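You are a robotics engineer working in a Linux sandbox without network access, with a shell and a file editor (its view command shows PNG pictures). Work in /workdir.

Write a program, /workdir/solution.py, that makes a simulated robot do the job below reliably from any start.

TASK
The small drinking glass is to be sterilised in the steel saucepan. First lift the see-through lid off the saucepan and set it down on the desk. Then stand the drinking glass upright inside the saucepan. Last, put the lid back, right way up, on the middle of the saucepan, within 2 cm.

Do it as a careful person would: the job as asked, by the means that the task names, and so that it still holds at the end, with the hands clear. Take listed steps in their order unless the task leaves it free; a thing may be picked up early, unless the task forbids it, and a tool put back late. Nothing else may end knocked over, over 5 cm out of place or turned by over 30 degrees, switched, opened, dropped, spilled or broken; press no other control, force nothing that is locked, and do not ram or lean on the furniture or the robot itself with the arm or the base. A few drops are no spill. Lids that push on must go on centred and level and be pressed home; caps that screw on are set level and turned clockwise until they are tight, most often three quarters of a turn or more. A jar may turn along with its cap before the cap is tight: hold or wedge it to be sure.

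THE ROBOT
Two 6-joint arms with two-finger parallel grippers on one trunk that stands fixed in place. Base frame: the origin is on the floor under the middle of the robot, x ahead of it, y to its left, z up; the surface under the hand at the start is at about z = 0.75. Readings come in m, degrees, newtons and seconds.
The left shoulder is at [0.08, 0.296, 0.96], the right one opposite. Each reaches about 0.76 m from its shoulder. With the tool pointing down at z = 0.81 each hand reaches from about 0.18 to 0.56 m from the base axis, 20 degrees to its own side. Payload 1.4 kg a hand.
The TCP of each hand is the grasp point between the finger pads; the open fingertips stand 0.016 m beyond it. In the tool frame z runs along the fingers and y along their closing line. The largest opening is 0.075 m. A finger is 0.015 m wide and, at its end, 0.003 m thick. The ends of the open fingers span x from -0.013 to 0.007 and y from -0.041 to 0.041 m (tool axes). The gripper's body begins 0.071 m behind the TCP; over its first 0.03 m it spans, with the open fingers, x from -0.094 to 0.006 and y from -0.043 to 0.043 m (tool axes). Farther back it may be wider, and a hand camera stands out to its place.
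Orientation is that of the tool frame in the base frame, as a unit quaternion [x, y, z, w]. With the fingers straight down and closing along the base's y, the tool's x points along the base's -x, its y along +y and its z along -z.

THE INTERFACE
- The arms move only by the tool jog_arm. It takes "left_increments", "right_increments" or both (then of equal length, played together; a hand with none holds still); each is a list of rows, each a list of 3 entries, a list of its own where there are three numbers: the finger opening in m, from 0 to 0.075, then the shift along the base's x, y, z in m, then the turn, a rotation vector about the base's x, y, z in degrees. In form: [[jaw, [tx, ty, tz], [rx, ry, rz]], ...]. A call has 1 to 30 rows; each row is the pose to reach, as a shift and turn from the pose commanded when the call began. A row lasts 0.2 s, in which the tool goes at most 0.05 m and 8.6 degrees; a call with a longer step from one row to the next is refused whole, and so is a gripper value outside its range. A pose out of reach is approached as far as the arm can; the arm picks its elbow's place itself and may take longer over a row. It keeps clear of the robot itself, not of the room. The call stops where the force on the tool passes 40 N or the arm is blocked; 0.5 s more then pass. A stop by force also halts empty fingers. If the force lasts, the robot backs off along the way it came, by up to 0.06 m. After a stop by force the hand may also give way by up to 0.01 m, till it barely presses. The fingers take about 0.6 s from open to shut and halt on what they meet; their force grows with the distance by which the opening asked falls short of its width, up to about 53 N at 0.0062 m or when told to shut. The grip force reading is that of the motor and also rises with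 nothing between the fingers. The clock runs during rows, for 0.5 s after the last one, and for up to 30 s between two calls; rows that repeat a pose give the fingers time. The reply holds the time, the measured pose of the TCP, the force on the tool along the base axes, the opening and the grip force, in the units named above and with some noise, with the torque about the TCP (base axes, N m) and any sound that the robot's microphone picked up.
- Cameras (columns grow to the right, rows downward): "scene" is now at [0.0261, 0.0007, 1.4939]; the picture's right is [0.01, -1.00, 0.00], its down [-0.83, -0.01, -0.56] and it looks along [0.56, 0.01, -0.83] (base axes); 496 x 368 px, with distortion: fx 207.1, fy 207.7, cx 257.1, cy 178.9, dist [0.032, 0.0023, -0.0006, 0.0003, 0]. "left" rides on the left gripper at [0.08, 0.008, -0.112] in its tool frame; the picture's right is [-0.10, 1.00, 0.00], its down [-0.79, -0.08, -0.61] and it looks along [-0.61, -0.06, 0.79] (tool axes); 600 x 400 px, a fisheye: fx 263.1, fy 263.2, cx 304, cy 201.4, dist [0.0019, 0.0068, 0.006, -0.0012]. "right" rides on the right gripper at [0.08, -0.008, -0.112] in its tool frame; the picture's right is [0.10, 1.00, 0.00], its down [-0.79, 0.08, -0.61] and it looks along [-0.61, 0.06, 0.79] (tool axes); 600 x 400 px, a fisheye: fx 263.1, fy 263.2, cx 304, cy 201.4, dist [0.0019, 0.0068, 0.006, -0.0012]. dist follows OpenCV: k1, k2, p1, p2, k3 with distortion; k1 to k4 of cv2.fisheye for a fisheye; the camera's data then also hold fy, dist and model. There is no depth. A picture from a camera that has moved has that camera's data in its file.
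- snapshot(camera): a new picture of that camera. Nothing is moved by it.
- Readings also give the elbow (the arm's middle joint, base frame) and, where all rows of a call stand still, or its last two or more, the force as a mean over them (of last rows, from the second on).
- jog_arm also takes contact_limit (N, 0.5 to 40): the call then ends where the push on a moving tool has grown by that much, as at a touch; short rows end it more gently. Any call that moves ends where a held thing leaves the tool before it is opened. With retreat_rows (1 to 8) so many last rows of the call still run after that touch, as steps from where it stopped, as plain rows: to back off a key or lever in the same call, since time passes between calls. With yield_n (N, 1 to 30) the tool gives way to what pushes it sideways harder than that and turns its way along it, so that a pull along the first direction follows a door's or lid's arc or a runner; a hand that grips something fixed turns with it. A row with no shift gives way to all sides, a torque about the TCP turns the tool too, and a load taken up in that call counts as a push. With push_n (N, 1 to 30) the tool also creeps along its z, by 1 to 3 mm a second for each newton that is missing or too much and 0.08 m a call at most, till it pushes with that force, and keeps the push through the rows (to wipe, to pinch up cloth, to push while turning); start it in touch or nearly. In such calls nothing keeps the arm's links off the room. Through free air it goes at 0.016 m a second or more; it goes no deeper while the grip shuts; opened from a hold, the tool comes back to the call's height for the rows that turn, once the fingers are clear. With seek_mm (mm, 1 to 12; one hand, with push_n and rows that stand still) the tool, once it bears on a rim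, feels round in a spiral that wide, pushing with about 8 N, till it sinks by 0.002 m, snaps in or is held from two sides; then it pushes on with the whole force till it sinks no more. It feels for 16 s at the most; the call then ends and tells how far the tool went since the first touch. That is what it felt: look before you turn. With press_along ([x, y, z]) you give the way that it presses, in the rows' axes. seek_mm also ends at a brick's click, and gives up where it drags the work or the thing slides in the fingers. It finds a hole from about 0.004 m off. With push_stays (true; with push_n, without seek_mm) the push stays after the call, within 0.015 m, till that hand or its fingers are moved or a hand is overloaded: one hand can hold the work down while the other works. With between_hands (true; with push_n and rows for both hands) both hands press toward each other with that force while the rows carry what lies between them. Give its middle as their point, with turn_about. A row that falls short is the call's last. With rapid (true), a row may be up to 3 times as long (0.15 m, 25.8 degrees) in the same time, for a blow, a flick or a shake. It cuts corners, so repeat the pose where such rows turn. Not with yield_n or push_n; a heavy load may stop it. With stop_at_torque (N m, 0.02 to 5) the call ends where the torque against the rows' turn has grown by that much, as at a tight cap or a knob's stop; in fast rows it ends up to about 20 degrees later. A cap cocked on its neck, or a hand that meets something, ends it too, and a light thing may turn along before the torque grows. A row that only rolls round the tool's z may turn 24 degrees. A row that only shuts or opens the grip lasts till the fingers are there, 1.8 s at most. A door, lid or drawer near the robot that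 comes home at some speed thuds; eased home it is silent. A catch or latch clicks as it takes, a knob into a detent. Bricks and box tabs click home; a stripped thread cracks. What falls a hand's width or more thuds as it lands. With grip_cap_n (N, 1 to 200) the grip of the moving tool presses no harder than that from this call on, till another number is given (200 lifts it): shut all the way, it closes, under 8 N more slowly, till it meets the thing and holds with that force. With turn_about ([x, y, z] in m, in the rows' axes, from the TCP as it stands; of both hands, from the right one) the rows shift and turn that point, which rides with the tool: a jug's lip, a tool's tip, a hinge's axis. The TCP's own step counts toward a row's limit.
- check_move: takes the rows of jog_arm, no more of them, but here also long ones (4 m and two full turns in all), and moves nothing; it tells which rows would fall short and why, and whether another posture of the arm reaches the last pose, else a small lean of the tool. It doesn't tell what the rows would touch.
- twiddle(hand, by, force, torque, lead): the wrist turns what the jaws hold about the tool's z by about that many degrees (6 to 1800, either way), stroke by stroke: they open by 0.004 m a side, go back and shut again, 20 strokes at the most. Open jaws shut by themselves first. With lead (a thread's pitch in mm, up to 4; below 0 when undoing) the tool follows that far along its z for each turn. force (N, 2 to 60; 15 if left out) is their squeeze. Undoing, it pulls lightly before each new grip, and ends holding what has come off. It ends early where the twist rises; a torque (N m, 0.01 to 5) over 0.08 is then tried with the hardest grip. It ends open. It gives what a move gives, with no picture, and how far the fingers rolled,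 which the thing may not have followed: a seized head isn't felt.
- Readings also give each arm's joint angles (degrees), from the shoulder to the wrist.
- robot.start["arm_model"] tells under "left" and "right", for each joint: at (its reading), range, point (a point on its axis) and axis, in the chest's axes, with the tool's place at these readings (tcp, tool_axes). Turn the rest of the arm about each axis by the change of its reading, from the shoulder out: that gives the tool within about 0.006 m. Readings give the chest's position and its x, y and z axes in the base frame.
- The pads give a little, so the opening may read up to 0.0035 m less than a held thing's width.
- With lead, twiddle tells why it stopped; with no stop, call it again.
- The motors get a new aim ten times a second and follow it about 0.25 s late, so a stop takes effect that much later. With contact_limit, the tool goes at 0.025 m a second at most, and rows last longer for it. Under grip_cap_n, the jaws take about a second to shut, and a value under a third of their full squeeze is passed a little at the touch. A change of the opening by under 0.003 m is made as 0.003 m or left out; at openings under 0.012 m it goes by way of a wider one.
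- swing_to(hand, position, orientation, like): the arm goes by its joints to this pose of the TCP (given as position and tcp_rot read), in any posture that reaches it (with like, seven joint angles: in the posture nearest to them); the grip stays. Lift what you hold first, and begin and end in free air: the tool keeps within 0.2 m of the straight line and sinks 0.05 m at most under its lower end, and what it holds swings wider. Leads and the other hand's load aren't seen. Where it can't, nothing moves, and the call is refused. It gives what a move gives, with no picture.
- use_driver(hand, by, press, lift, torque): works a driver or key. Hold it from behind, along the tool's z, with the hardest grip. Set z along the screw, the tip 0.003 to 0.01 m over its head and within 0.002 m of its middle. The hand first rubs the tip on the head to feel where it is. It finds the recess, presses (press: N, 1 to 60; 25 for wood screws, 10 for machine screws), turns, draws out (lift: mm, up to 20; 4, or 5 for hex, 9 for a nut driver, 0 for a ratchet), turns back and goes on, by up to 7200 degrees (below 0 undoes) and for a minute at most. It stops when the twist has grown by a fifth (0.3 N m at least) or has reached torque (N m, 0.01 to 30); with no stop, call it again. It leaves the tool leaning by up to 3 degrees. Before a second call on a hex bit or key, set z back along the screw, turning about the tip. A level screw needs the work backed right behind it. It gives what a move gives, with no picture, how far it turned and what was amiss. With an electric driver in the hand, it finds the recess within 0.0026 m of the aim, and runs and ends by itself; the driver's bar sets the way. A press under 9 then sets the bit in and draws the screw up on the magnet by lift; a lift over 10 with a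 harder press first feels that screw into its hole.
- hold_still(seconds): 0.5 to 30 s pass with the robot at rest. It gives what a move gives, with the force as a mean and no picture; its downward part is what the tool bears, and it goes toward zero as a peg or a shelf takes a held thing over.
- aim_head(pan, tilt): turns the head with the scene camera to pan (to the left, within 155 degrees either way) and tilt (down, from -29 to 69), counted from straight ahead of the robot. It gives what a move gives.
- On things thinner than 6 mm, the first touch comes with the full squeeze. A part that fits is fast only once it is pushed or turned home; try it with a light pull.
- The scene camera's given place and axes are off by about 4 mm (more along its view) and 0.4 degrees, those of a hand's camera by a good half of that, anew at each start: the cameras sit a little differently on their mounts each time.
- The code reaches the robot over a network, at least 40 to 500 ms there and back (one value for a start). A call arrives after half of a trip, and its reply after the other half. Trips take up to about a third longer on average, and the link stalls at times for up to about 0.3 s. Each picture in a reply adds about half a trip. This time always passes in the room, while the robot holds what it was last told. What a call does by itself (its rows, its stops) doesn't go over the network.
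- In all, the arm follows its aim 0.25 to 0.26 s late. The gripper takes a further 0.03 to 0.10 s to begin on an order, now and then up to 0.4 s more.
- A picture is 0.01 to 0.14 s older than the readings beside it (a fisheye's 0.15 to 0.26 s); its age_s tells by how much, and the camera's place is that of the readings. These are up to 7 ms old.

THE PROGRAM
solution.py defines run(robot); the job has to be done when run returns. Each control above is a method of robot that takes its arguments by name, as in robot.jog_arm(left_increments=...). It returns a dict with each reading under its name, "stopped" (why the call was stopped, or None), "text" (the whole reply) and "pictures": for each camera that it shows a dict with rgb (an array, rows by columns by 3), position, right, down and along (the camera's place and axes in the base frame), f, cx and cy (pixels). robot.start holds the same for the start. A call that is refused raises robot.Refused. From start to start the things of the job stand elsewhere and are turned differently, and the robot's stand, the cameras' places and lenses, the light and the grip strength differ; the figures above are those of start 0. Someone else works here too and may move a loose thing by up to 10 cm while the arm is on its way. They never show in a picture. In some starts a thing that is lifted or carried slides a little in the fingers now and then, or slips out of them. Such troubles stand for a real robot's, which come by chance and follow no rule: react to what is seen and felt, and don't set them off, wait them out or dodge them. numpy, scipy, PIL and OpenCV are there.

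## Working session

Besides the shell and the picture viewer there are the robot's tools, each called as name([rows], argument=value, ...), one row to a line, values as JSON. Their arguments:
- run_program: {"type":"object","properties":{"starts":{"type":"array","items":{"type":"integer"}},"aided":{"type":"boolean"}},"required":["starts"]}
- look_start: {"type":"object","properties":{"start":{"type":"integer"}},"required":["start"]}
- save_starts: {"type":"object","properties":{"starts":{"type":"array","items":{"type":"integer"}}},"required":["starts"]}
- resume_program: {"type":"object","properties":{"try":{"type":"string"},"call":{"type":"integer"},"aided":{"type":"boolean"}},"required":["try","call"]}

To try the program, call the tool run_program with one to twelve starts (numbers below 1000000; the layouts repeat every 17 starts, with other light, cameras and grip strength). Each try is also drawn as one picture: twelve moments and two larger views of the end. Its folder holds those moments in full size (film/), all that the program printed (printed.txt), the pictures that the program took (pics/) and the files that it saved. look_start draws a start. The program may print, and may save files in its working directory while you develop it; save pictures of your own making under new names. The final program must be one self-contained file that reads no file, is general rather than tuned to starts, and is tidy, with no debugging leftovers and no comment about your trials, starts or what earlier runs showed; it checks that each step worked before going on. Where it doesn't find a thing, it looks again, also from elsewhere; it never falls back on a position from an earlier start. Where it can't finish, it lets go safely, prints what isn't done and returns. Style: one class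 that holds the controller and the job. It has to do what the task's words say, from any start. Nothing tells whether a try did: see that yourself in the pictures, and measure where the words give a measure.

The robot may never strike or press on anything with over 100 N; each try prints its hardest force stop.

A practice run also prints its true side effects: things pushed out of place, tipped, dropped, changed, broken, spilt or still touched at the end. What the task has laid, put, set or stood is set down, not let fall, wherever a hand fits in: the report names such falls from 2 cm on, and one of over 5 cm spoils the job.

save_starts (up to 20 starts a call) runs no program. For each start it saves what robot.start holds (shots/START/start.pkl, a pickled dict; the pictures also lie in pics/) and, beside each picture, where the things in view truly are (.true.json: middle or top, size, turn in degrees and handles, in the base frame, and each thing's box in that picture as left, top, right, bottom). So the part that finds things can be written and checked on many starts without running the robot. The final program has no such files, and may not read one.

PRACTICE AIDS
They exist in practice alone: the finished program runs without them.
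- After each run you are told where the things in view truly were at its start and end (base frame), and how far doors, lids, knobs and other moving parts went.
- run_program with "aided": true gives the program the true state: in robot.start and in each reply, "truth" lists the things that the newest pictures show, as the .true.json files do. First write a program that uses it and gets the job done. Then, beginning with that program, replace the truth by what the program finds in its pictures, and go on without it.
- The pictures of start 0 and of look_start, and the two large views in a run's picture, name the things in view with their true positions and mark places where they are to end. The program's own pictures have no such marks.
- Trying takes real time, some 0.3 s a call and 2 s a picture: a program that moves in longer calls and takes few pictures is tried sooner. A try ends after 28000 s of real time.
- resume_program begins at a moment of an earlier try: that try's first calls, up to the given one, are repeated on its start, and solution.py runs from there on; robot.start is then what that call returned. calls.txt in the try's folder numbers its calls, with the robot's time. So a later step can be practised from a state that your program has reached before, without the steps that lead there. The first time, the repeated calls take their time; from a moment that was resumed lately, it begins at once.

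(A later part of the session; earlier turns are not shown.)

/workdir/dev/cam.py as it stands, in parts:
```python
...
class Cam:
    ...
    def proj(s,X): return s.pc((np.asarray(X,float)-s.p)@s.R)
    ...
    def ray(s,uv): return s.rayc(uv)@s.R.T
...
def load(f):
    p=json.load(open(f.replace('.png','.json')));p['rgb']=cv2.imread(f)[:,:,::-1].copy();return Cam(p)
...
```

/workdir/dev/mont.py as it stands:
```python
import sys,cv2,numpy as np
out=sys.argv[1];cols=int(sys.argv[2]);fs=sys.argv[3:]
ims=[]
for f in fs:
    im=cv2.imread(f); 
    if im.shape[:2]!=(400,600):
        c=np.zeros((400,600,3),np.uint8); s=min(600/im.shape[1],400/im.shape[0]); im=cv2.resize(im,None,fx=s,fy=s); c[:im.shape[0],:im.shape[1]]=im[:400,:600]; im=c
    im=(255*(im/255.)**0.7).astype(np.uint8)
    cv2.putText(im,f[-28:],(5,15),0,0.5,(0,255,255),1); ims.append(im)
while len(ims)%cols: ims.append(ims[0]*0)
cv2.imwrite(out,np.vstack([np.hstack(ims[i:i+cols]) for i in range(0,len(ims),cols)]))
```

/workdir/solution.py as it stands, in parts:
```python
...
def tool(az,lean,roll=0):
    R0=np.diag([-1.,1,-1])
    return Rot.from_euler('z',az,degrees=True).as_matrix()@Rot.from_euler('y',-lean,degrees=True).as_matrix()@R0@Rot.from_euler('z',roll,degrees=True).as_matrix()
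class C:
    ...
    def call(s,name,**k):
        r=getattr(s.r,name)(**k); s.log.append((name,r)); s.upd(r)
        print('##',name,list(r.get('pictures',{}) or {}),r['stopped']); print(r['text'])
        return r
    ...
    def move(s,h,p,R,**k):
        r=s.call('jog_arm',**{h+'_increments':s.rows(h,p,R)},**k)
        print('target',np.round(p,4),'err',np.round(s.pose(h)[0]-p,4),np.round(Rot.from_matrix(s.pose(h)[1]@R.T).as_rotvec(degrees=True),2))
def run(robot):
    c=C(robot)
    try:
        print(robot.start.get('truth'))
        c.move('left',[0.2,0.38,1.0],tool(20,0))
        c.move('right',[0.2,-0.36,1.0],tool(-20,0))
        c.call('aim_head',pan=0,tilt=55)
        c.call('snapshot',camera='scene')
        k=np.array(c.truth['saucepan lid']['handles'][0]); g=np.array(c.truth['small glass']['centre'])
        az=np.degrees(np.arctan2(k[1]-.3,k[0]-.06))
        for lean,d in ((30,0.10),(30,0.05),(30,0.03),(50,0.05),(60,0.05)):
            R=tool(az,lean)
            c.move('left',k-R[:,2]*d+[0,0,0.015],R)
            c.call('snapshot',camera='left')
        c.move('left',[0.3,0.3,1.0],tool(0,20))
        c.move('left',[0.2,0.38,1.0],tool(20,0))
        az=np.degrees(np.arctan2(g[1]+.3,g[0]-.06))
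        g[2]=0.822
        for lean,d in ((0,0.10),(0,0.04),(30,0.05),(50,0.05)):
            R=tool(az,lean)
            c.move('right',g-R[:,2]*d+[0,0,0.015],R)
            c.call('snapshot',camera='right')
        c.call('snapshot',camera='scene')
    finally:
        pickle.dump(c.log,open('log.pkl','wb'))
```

View /workdir/dev/a.png

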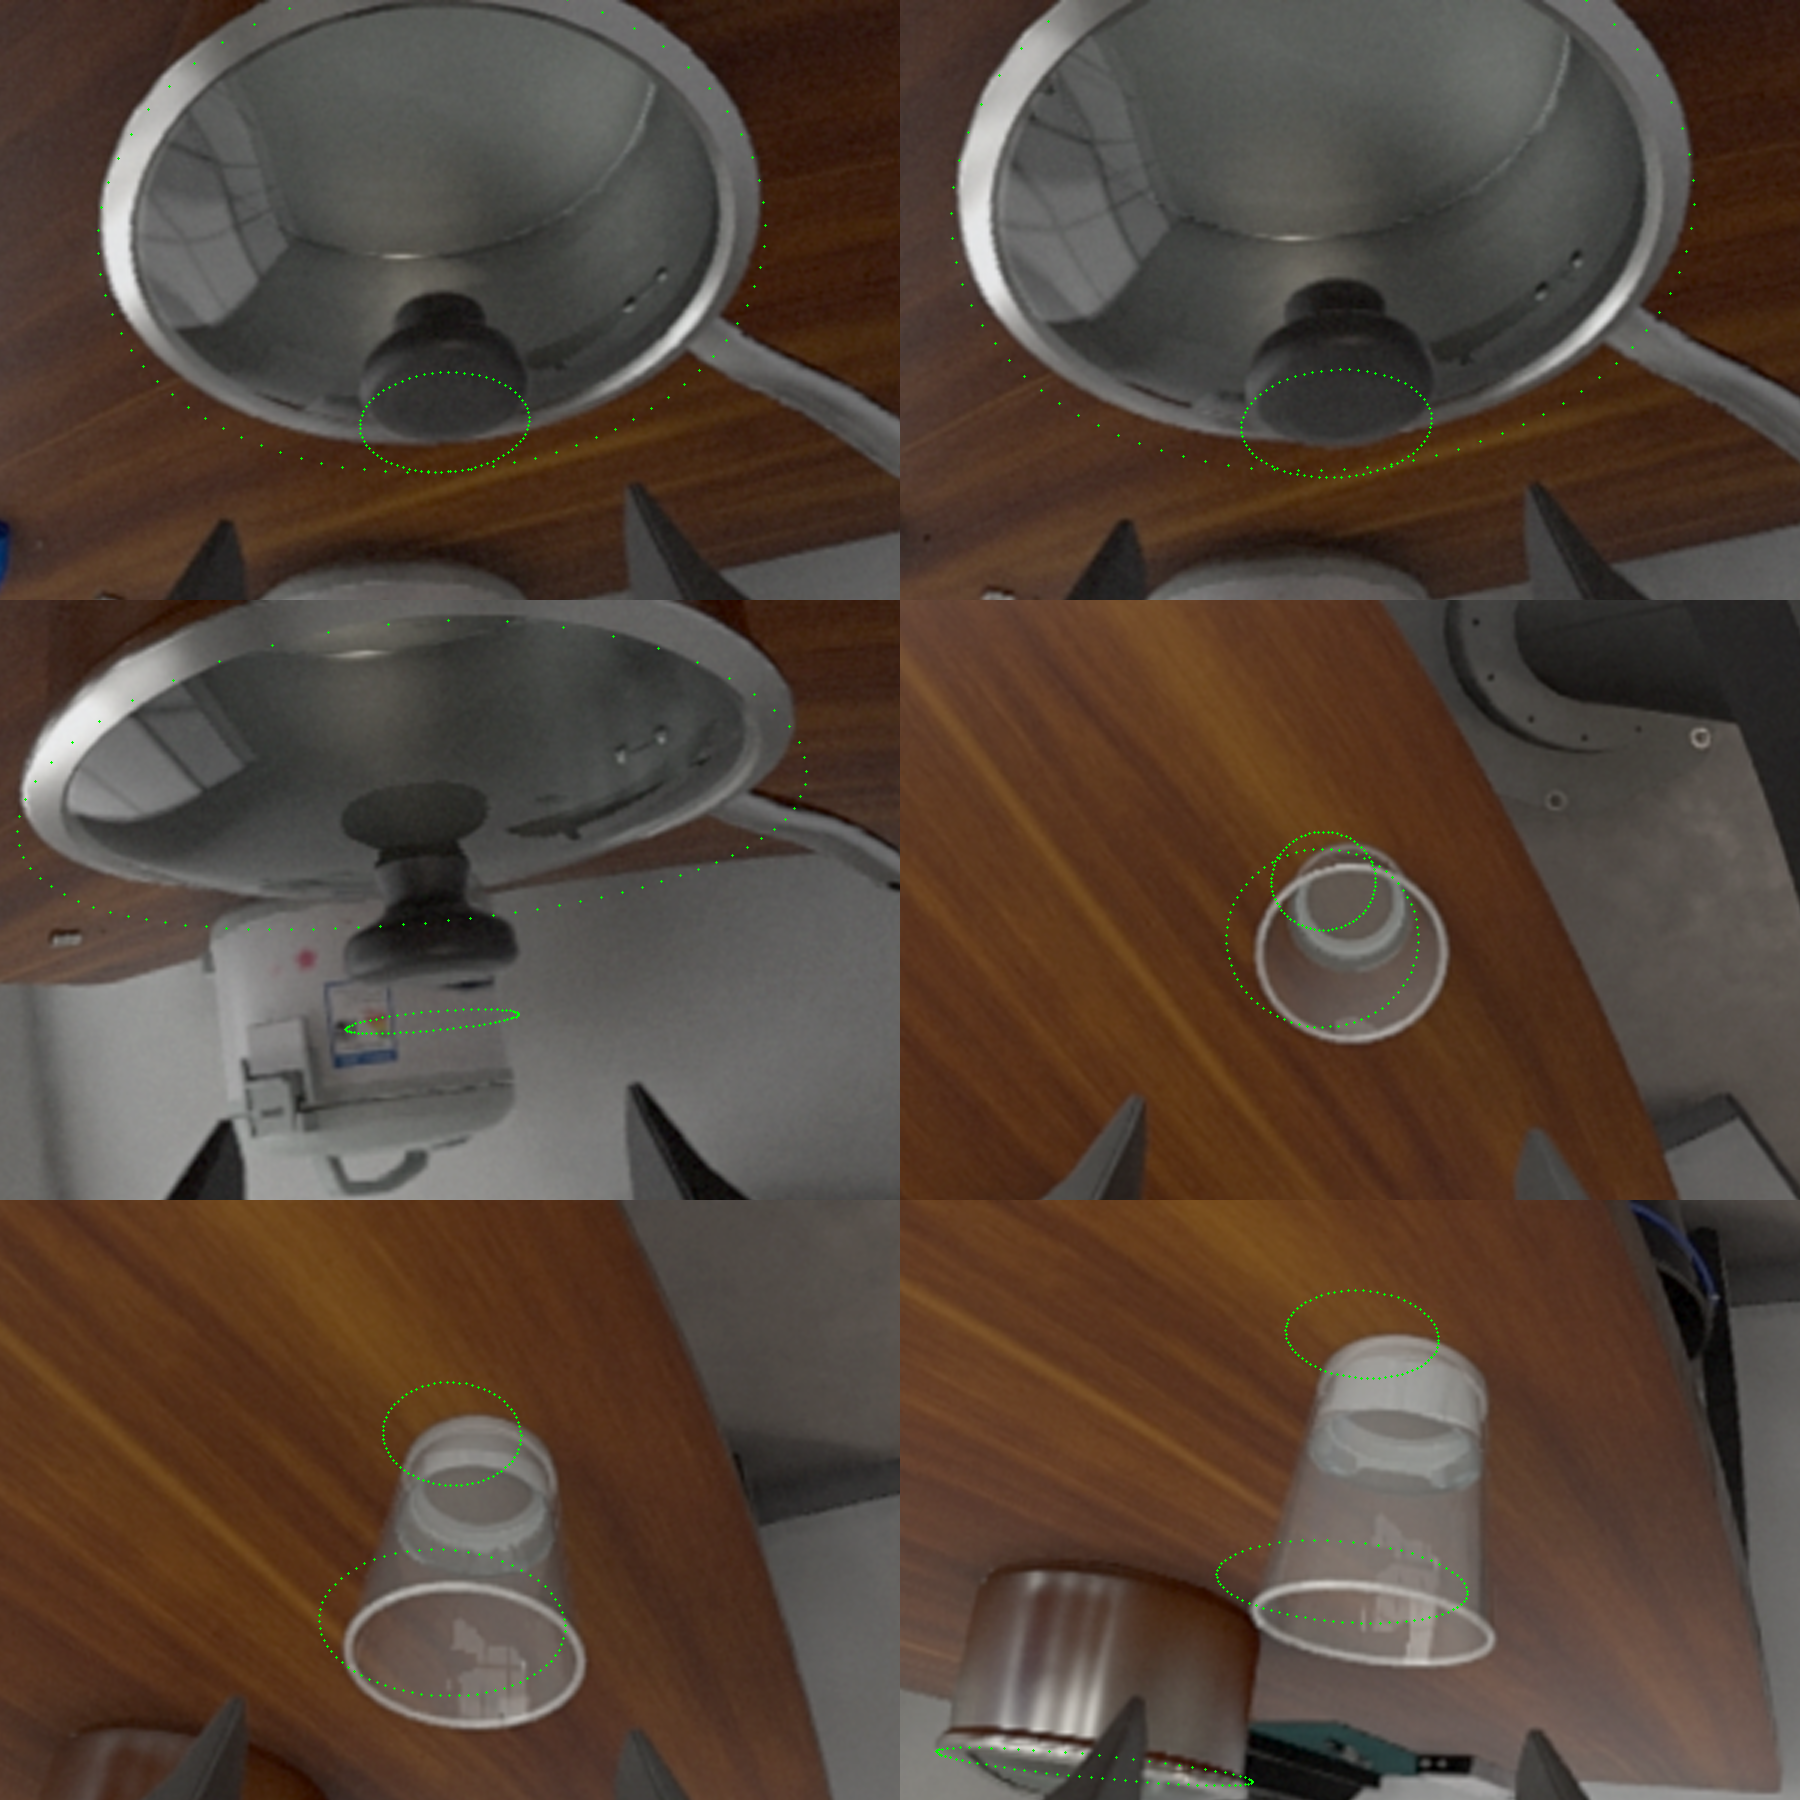

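```bash
cd /workdir && python3 - <<'E'
s=open('solution.py').read()
s=s[:s.index('def run(robot)')]
s=s.replace("print('##',name,list(r.get('pictures',{}) or {}),r['stopped']); print(r['text'])","print('##',name,r['stopped'])")
open('dev/base.py','w').write(s)
s+='''
def run(robot):
    c=C(robot)
    try:
        c.move('left',[0.25,0.30,1.0],tool(0,50))
        c.move('right',[0.25,-0.30,1.0],tool(0,50))
        for j in (0.075,0.058,0.04,0.0,0.075):
            c.call('jog_arm',left_increments=[[j,[0,0,0],[0,0,0]]]*4,right_increments=[[j,[0,0,0],[0,0,0]]]*4)
            print(j,c.st['left_gripper_width'],c.st['right_gripper_width'])
            c.call('snapshot',camera='left'); c.call('snapshot',camera='right')
        c.move('left',[0.33,0.10,1.02],tool(-60,55))
        c.jaw['right']=0.058
        for az,lean in ((120,0),(75,0),(30,0),(-15,0),(-60,0),(120,60),(30,30)):
            c.move('right',[0.33,-0.08,0.92],tool(az,lean))
            c.call('hold_still',seconds=0.5)
            c.call('snapshot',camera='left')
    finally:
        pickle.dump(c.log,open('log.pkl','wb'))
'''
open('solution.py','w').write(s)
E
```

```text
(no output)
```

run_program(starts=[3], aided=true)

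```text
start 3: the program ran to its end; ended at 48 s after 39 calls; force stops 0; side effects: none; picture: runs/003_start3/film.png
truly, at the start (base frame, m): saucepan lid middle [0.528, 0.174, 0.865], turned -142.0 degrees; repair desk top [0.622, 0.1, 0.75], turned -90.0 degrees; small glass middle [0.265, -0.179, 0.786], turned 110.0 degrees; saucepan top [0.528, 0.174, 0.755], turned -142.0 degrees; saucepan middle [0.463, 0.122, 0.799], turned -142.0 degrees; power bank middle [0.516, 0.63, 0.762], turned -85.0 degrees
truly, at the end (base frame, m): saucepan lid middle [0.528, 0.174, 0.865], turned -142.0 degrees; repair desk top [0.622, 0.1, 0.75], turned -90.0 degrees; small glass middle [0.265, -0.179, 0.786], turned 110.0 degrees; saucepan middle [0.463, 0.122, 0.799], turned -142.0 degrees; microfibre cloth middle [0.596, -0.38, 0.772], its own corners [[0.626, -0.292, 0.753], [0.708, -0.46, 0.757], [0.566, -0.46, 0.759], [0.538, -0.3, 0.753]], 38% lying open
## jog_arm None
target [0.25 0.3  1.  ] err [-0.0014  0.0119  0.0018] [-0.01  2.97 -0.26]
## jog_arm None
target [ 0.25 -0.3   1.  ] err [0.0002 0.0096 0.0021] [ 0.08  2.71 -0.72]
## jog_arm None
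0.075 0.075 0.075
## snapshot None
## snapshot None
## jog_arm None
0.058 0.058 0.058
## snapshot None
## snapshot None
## jog_arm None
0.04 0.04 0.04
## snapshot None
## snapshot None
## jog_arm None
0.0 0.0 0.0
## snapshot None
## snapshot None
## jog_arm None
0.075 0.075 0.0746
## snapshot None
## snapshot None
## jog_arm None
target [0.33 0.1  1.02] err [-0.0014  0.0017 -0.0037] [0.42 0.21 0.54]
## jog_arm None
target [ 0.33 -0.08  0.92] err [-0.0012 -0.0002 -0.0012] [ 0.48  0.38 -0.1 ]
## hold_still None
## snapshot None
## jog_arm None
target [ 0.33 -0.08  0.92] err [-0.0005  0.0018  0.0002] [-0.07  0.09  1.03]
## hold_still None
## snapshot None
## jog_arm None
target [ 0.33 -0.08  0.92] err [-0.0002 -0.0001 -0.0006] [-0.42  0.24  0.02]
## hold_still None
## snapshot None
## jog_arm None
target [ 0.33 -0.08  0.92] err [ 0.0004  0.     -0.0031] [-0.3   0.39  0.07]
## hold_still None
## snapshot None
## jog_arm None
target [ 0.33 -0.08  0.92] err [0.001  0.0003 0.0004] [-0.06 -0.1  -0.  ]
## hold_still None
## snapshot None
## jog_arm None
target [ 0.33 -0.08  0.92] err [-0.0012  0.0004  0.0045] [0.18 0.31 0.04]
## hold_still None
## snapshot None
## jog_arm None
target [ 0.33 -0.08  0.92] err [ 0.0017 -0.0011 -0.0019] [0.67 0.18 0.07]
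## hold_still None
## snapshot None
```

```bash
cd /workdir && ls runs/003_start3/pics/*.png; L=$(ls runs/003_start3/pics/*left.png); python3 dev/mont.py dev/a.png 3 $(echo "$L" | sed -n '2,5p;7,14p')
```

```text
runs/003_start3/pics/000_left.png
runs/003_start3/pics/000_right.png
runs/003_start3/pics/000_scene.png
runs/003_start3/pics/005_left.png
runs/003_start3/pics/006_right.png
runs/003_start3/pics/008_left.png
runs/003_start3/pics/009_right.png
runs/003_start3/pics/011_left.png
runs/003_start3/pics/012_right.png
runs/003_start3/pics/015_left.png
runs/003_start3/pics/016_right.png
runs/003_start3/pics/018_left.png
runs/003_start3/pics/019_right.png
runs/003_start3/pics/024_left.png
runs/003_start3/pics/027_left.png
runs/003_start3/pics/031_left.png
runs/003_start3/pics/034_left.png
runs/003_start3/pics/038_left.png
runs/003_start3/pics/042_left.png
runs/003_start3/pics/046_left.png
```

View /workdir/dev/a.png

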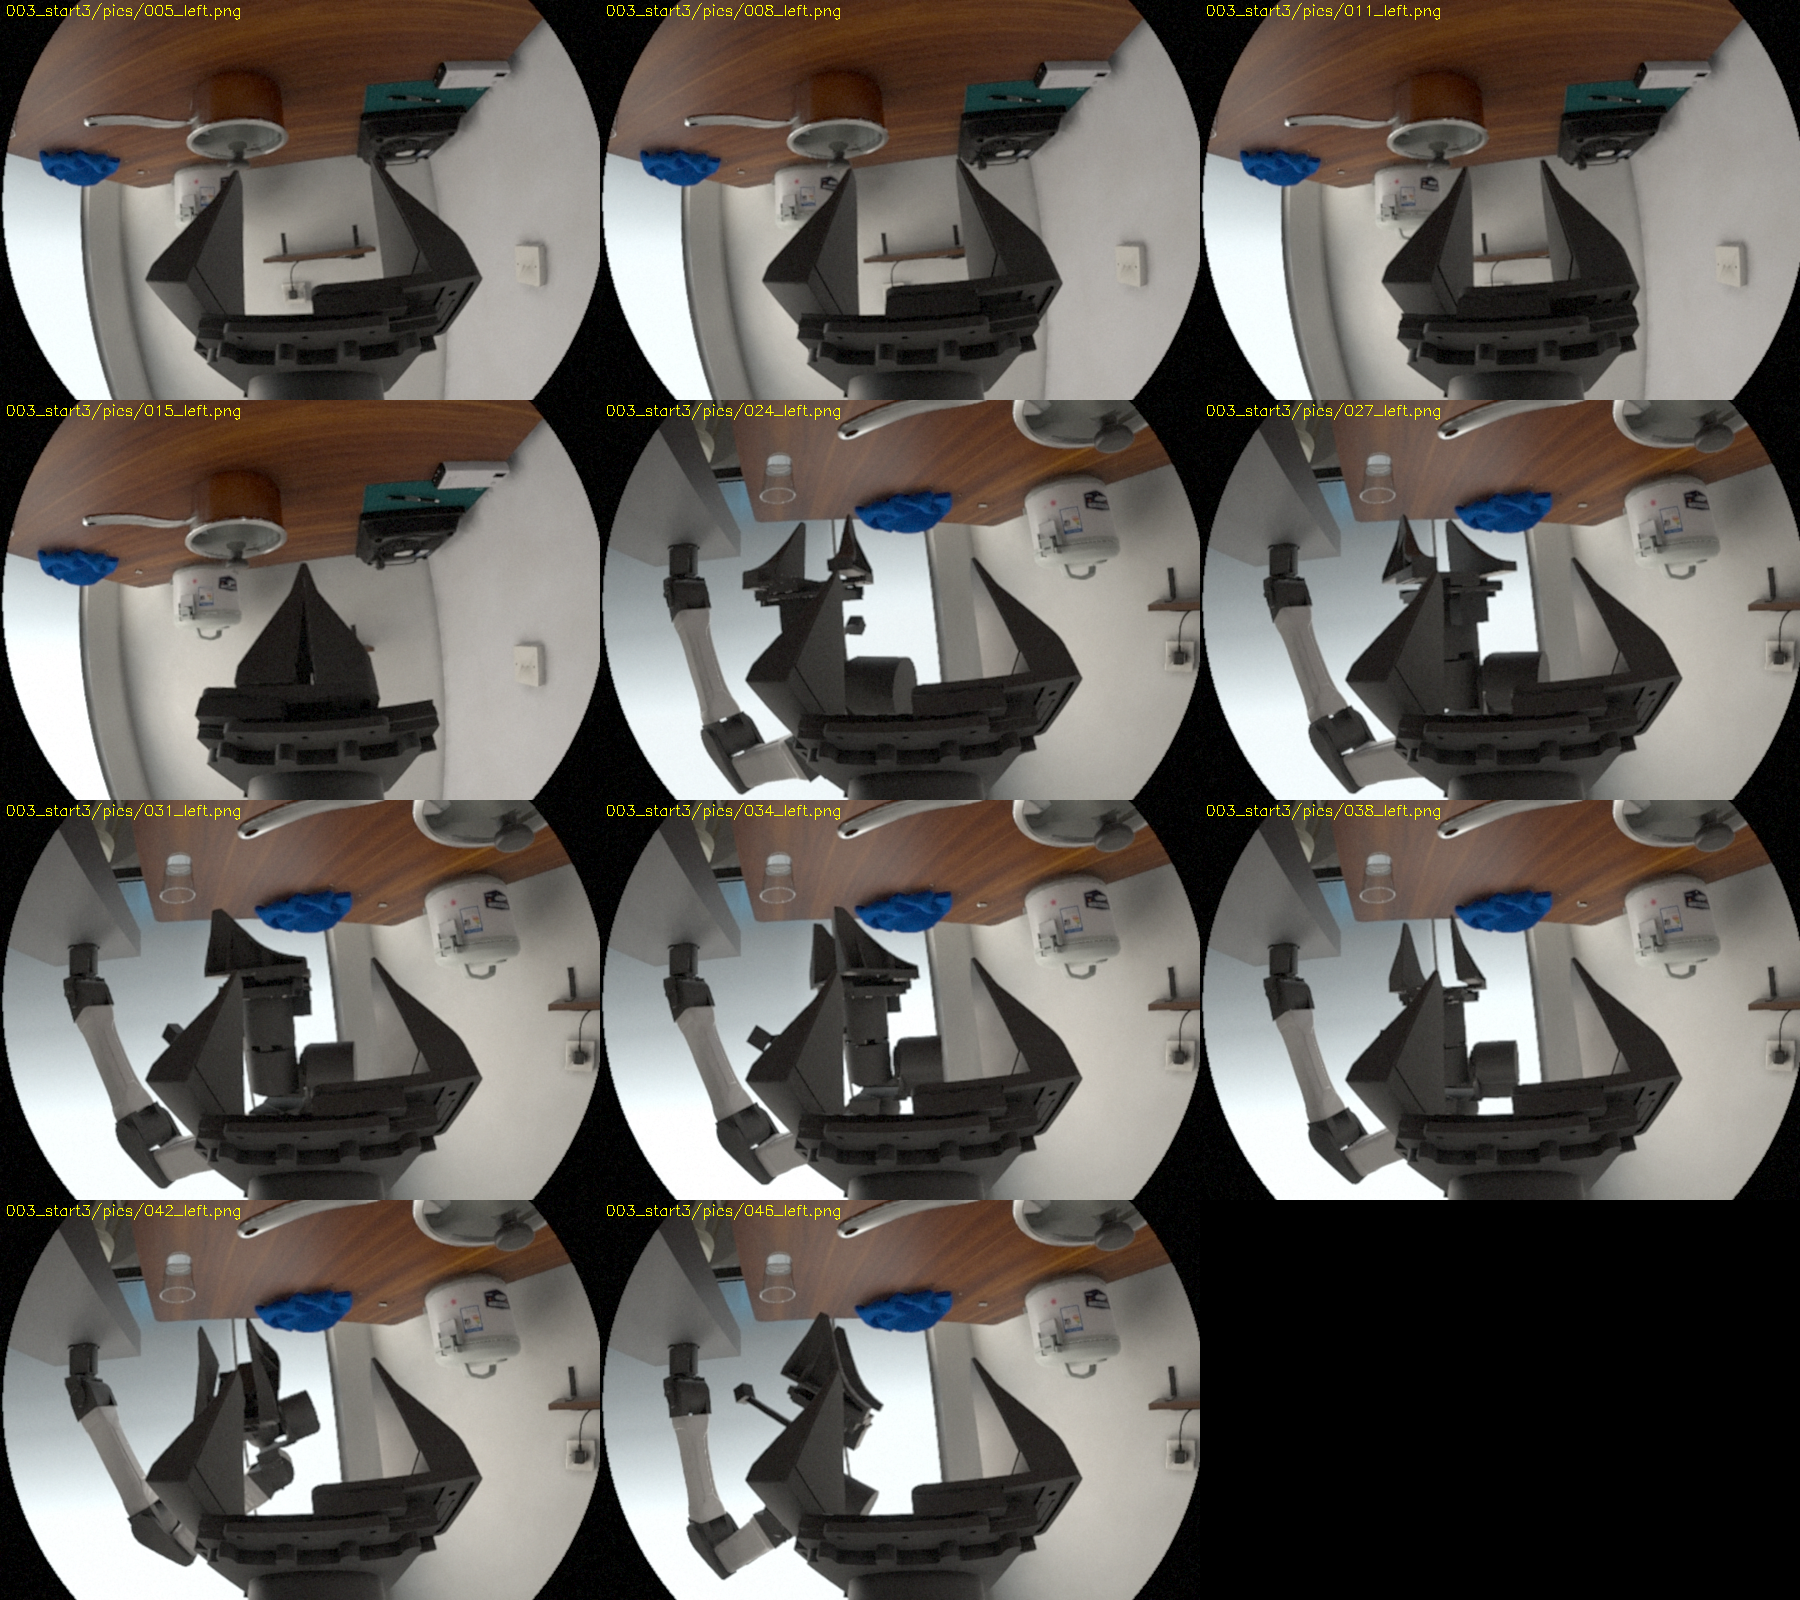

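```bash
cd /workdir && cat > dev/t1.py <<'E'
import sys,pickle;sys.path.insert(0,'dev')
from cam import *
from scipy.spatial.transform import Rotation as Rot
log=pickle.load(open('runs/003_start3/log.pkl','rb'))
st={};shots=[]
for n,r in log:
    st.update({k:v for k,v in r.items() if k!='pictures'})
    if n=='snapshot' and 'left' in r['pictures']: shots.append((dict(st),Cam(r['pictures']['left'])))
def plane(st,c,u,v,o):
    p=np.array(st['right_position']);R=Rot.from_quat(st['right_tcp_rot']).as_matrix()
    a,b=np.meshgrid(np.arange(-.13,.13,.0003),np.arange(-.2,.04,.0003))
    X=p+(a[...,None]*np.array(u)+b[...,None]*np.array(v)+o)@R.T
    m=c.proj(X).astype(np.float32)
    im=cv2.remap((255*(c.rgb[:,:,::-1]/255.)**.45).astype(np.uint8),m[...,0],m[...,1],cv2.INTER_CUBIC)
    for k in range(-12,13,2):
        x=int((k*.01+.13)/.0003);cv2.line(im,(x,0),(x,799),(0,200,0) if k else (0,0,255),1);cv2.putText(im,str(k),(x,12),0,.45,(0,0,255))
    for k in range(-20,4,2):
        y=int((k*.01+.2)/.0003);cv2.line(im,(0,y),(866,y),(0,200,0) if k else (0,0,255),1);cv2.putText(im,str(k),(0,y),0,.45,(0,0,255))
    return im
a=plane(*shots[7],[1,0,0],[0,0,1],[0,.029,0]);b=plane(*shots[9],[0,1,0],[0,0,1],[0,0,0])
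c=plane(*shots[11],[1,0,0],[0,0,1],[0,0,0]);d=plane(*shots[8],[1,0,0],[0,0,1],[0,0,0])
cv2.imwrite('dev/a.png',np.vstack([np.hstack([a,b]),np.hstack([c,d])]))
st,c=shots[0];p=np.array(st['left_position']);R=Rot.from_quat(st['left_tcp_rot']).as_matrix()
def tri(u0,u1,dy):
    o=(c.p-p)@R;r0=c.ray(u0)@R;r1=c.ray(u1)@R
    t=np.linalg.lstsq(np.array([r0,-r1]).T,np.array([0,dy,0]),rcond=None)[0];return o+r0*t[0]
print('tipL',tri([236,171],[302,165],-.0375),'tipR',tri([374,160],[305,164],.0375))
print('cornerL',tri([146,278],[236,278],-.0375),'cornerR',tri([482,278],[379,295],.0375))
print('kneeR',tri([461,238],[366,242],.0375))
print(c.proj(p+np.array([[0,0,0],[-.003,.0375,.016],[-.003,-.0375,.016]])@R.T))
E
python3 dev/t1.py
```

```text
tipL [ 0.00831084 -0.03721896  0.01292987] tipR [0.00917379 0.03955353 0.01072012]
cornerL [ 0.01063303 -0.0583918  -0.0628955 ] cornerR [ 0.00843254  0.06203659 -0.07031857]
kneeR [ 0.01020231  0.06064635 -0.052359  ]
[[302.8883755  190.69924952]
 [367.62685395 174.10734342]
 [241.0729014  184.46974114]]
```

View /workdir/dev/a.png

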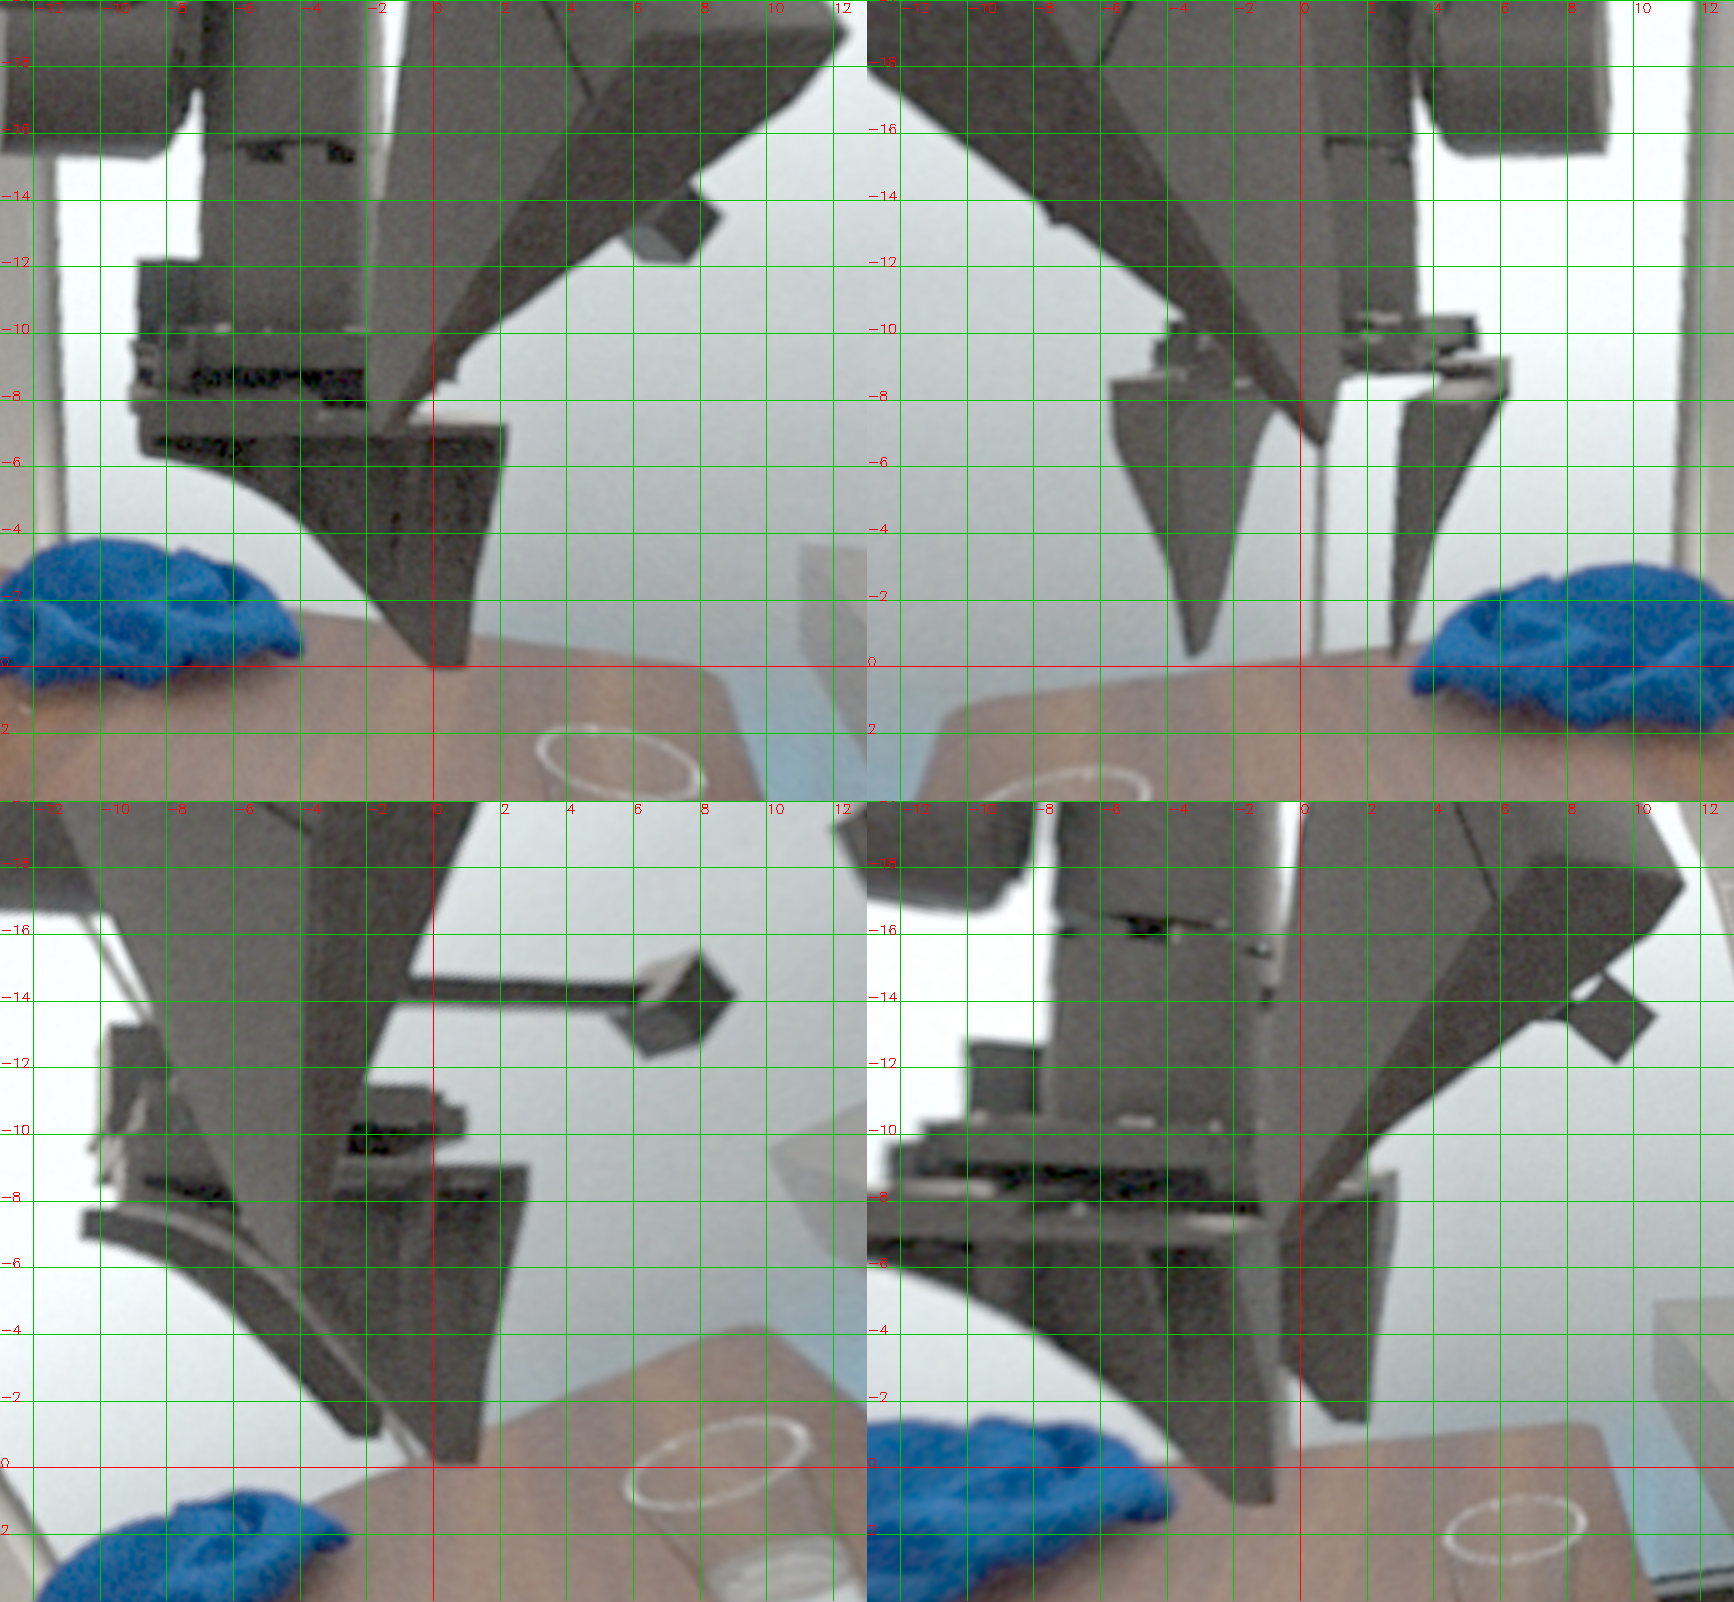

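```bash
cd /workdir && cat > dev/ring.py <<'E'
import numpy as np, cv2
from scipy.spatial.transform import Rotation as Rot
from scipy.ndimage import gaussian_filter1d
UP=np.array([0,0,1.])
def unit(v): return v/np.linalg.norm(v,axis=-1,keepdims=True)
def circle(c,n,r,N=96):
    a=unit(np.cross(n,[0.3,1,0.01]));b=np.cross(n,a);t=np.linspace(0,2*np.pi,N,endpoint=False)
    return c+r*(np.cos(t)[:,None]*a+np.sin(t)[:,None]*b)
def sample(im,uv):
    uv=uv.astype(np.float32);return cv2.remap(im,uv[...,0],uv[...,1],cv2.INTER_LINEAR,borderMode=cv2.BORDER_CONSTANT,borderValue=0)
def prep(c,p=None,R=None,jaw=.075):
    w=c.rgb.min(2).astype(np.float32); c.L=np.log(cv2.GaussianBlur(w,(0,0),.7)+15)
    m=np.ones(w.shape,np.uint8)
    if c.fish:
        yy,xx=np.mgrid[:w.shape[0],:w.shape[1]];m[np.hypot(xx-c.c[0],yy-c.c[1])>285]=0
        for s in (-1,1):
            F=np.array([[.008,0,.016],[.008,.003,.016],[-.004,0,.016],[-.045,0,-.027],[-.09,0,-.05],[.011,.024,-.052],[.011,.024,-.07],[0,0,-.07],[0,-jaw/2,-.07]])
            F[:,1]=(F[:,1]+jaw/2)*s
            cv2.fillConvexPoly(m,cv2.convexHull(c.proj(p+F[:-1]@R.T).astype(np.int32)),0)
        m[285:,150:480]=0
    m[[0,-1]]=0;m[:,[0,-1]]=0
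    c.ok=cv2.erode(m,np.ones((7,7),np.uint8)).astype(np.float32)
def outline(cam,c,n,r,tube):
    X=circle(c,n,r);v=unit(X-cam.p);T=unit(np.roll(X,-1,0)-np.roll(X,1,0))
    o=unit(np.cross(T,v));o*=np.sign(np.sum(o*(X-c)))
    return X+tube*o,o
def fit(cam,c,n,r,kind,tube=0.,spans=(8,5,3,2),n0=UP,tilt_sd=.06):
    c=np.array(c,float);n=np.array(n,float)
    for span in spans:
        X,o=outline(cam,c,n,r,tube);uv=cam.proj(X)
        tg=unit(np.roll(uv,-1,0)-np.roll(uv,1,0));nn=np.stack([tg[:,1],-tg[:,0]],1)
        nn*=np.sign(np.sum(nn*(cam.proj(X+.001*o)-uv),1))[:,None]
        t=np.arange(-span-3,span+3.01,.25)
        pr=sum(sample(cam.L,uv[:,None]+t[None,:,None]*nn[:,None]+k*tg[:,None]) for k in (-1,0,1))/3
        if kind=='edge': resp=pr[:,8:-16]+pr[:,4:-20]-pr[:,16:-8]-pr[:,20:-4]; resp=resp/2
        else: resp=pr[:,12:-12]-(pr[:,2:-22]+pr[:,22:-2])/2
        t=t[12:-12];k=resp.argmax(1);s=resp.max(1);d=t[k]
        vis=sample(cam.ok,uv[:,None])[:,0]>.99
        good=vis&(s>.06)&(k>0)&(k<len(t)-1)&(sample(cam.ok,(uv+d[:,None]*nn)[:,None])[:,0]>.99)
        a=unit(np.cross(n,[0.3,1,0.01]));b=np.cross(n,a)
        J3=np.stack([np.sum((cam.proj(X+1e-4*e)-uv)*nn,1)/1e-4 for e in np.eye(3)],1)
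        J=np.c_[J3,np.sum(J3*np.cross(a,X-c),1),np.sum(J3*np.cross(b,X-c),1)]
        w0=good*np.minimum(s/.2,1);x=np.zeros(5)
        tl=np.cross(n,n0);P=np.diag([1/.03**2]*3+[1/tilt_sd**2]*2);x0=np.r_[0,0,0,tl@a,tl@b]
        for sc in (span,span/2,span/3,.7,.7):
            w=w0/(1+((d-J@x)/sc)**2)**2
            x=np.linalg.solve(J.T@(J*w[:,None])+P,J.T@(w*d)+P@x0)
        c=c+x[:3];n=Rot.from_rotvec(x[3]*a+x[4]*b).apply(n)
    inl=good&(np.abs(d-J@x)<1.)
    return c,n,inl.sum()/max(vis.sum(),1),vis.mean(),(uv+d[:,None]*nn,inl,vis)
def propose(cam,c0,r,kind,reach,dzs,step,top=4):
    if kind=='edge':
        g=np.hypot(cv2.Sobel(cam.L,cv2.CV_32F,1,0),cv2.Sobel(cam.L,cv2.CV_32F,0,1))/8
    else: g=None
    out=[]
    k=int((reach+r)/step)+4;ax=np.arange(-k,k+1)*step;gx,gy=np.meshgrid(ax,ax)
    m=int(r/step)+3;kx,ky=np.meshgrid(np.arange(-m,m+1),np.arange(-m,m+1));rr=np.hypot(kx,ky)+1e-9
    K=np.maximum(0,1-np.abs(rr-r/step)/1.5);K/=K.sum()
    if kind=='ridge':
        f=np.clip((cam.L-cv2.GaussianBlur(cam.L,(0,0),2.5))/.1,0,1)*cam.ok
        f=cv2.GaussianBlur(f,(0,0),1)
    for dz in dzs:
        X=np.stack([gx+c0[0],gy+c0[1],gx*0+c0[2]+dz],-1);uv=cam.proj(X)
        if kind=='edge':
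            L=cv2.GaussianBlur(sample(cam.L,uv),(0,0),.8);ok=cv2.erode(sample(cam.ok,uv),np.ones((3,3)))
            dx=cv2.Sobel(L,cv2.CV_32F,1,0)/8;dy=cv2.Sobel(L,cv2.CV_32F,0,1)/8;nr=ok/(np.hypot(dx,dy)+.05)
            S=-cv2.filter2D(dx*nr,-1,K*kx/rr)-cv2.filter2D(dy*nr,-1,K*ky/rr)
        else:
            K2=np.maximum(0,1-np.abs(rr-r/step-3)/1.5);K2/=K2.sum()
            S=cv2.filter2D(sample(f,uv),-1,K-K2)
        S[np.hypot(gx,gy)>reach]=-1
        for _ in range(2):
            i=np.unravel_index(S.argmax(),S.shape);out.append((S[i],X[i]));S[np.hypot(gx-gx[i],gy-gy[i])<.012]=-1
    out.sort(key=lambda a:-a[0]);return out[:top]
def find(cam,c0,r,kind,tube,reach=.12,dzs=np.arange(-.024,.025,.006),step=.002,**k):
    res=[fit(cam,c,UP,r,kind,tube,**k) for s,c in propose(cam,c0,r+tube,kind,reach,dzs,step)]
    return max(res,key=lambda a:a[2]*np.sqrt(a[3]))
def draw(cam,fits,S=2):
    im=cv2.resize((255*(cam.rgb[:,:,::-1]/255.)**.7).astype(np.uint8),None,fx=S,fy=S,interpolation=cv2.INTER_CUBIC)
    for f in fits:
        for u,i,v in zip(*f[4]):
            if v: cv2.circle(im,tuple(((u+.5)*S).astype(int).tolist()),1,(0,255,0) if i else (0,0,255),-1)
    return im
E
cat > dev/t2.py <<'E'
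import sys,pickle,time;sys.path.insert(0,'dev')
from cam import *; from ring import *
np.set_printoptions(precision=4,suppress=True)
log=pickle.load(open('runs/002_start0/log.pkl','rb'))
st={};ims=[]
for n,r in log:
    st.update({k:v for k,v in r.items() if k!='pictures'})
    if n!='snapshot':continue
    for h,p in r['pictures'].items():
        if h=='scene':continue
        c=Cam(p);P=np.array(st[h+'_position']);R=Rot.from_quat(st[h+'_tcp_rot']).as_matrix();prep(c,P,R)
        t=time.time()
        T=np.array([.572,.131,.85] if h=='left' else [.314,.006,.822])
        f=find(c,T,.087,'edge',.003,step=.003) if h=='left' else find(c,T,.028,'ridge',0,step=.0015)
        E=Rot.align_vectors([UP],[f[1]])[0]
        print(h,f[0],f[1],round(f[2],2),round(f[3],2),'corr',P+E.apply(f[0]-P),'dist',np.linalg.norm(f[0]-c.p).round(4),np.linalg.norm(T-c.p).round(4),round(time.time()-t,2))
        im=draw(c,[f]);im[cv2.resize(c.ok,None,fx=2,fy=2)<.5,0]=150;ims.append(im[:500,300:900])
cv2.imwrite('dev/a.png',np.vstack([np.hstack(ims[i:i+3]) for i in (0,3,6)]))
E
python3 dev/t2.py
```

```text
left [0.5684 0.1333 0.8414] [ 0.0457 -0.0009  0.999 ] 0.93 0.84 corr [0.5752 0.1331 0.8436] dist 0.2687 0.265 0.07
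left [0.5693 0.1324 0.8419] [ 0.0447 -0.0037  0.999 ] 0.9 0.84 corr [0.574  0.132  0.8431] dist 0.2214 0.2176 0.06
left [0.57   0.1331 0.842 ] [ 0.0446 -0.0018  0.999 ] 0.83 0.79 corr [0.5741 0.1329 0.8425] dist 0.2001 0.1961 0.06
left [0.5712 0.1323 0.8377] [0.0506 0.0038 0.9987] 0.86 0.83 corr [0.5757 0.1327 0.8395] dist 0.2 0.1951 0.06
left [0.5728 0.131  0.8362] [0.0551 0.0045 0.9985] 0.65 0.85 corr [0.5777 0.1314 0.8387] dist 0.199 0.1934 0.06
right [0.3091 0.0144 0.8242] [ 0.0025 -0.0145  0.9999] 1.0 1.0 corr [0.3094 0.0127 0.8241] dist 0.242 0.2426 0.06
right [0.3108 0.0138 0.8226] [ 0.0002 -0.0213  0.9998] 1.0 1.0 corr [0.3108 0.0125 0.8225] dist 0.1868 0.1852 0.06
right [0.3128 0.0139 0.827 ] [ 0.0169 -0.0461  0.9988] 1.0 1.0 corr [0.3136 0.0117 0.8259] dist 0.1896 0.1878 0.06
right [0.3106 0.0147 0.8299] [ 0.0282 -0.0544  0.9981] 1.0 1.0 corr [0.3117 0.0126 0.8285] dist 0.1879 0.1853 0.06
```

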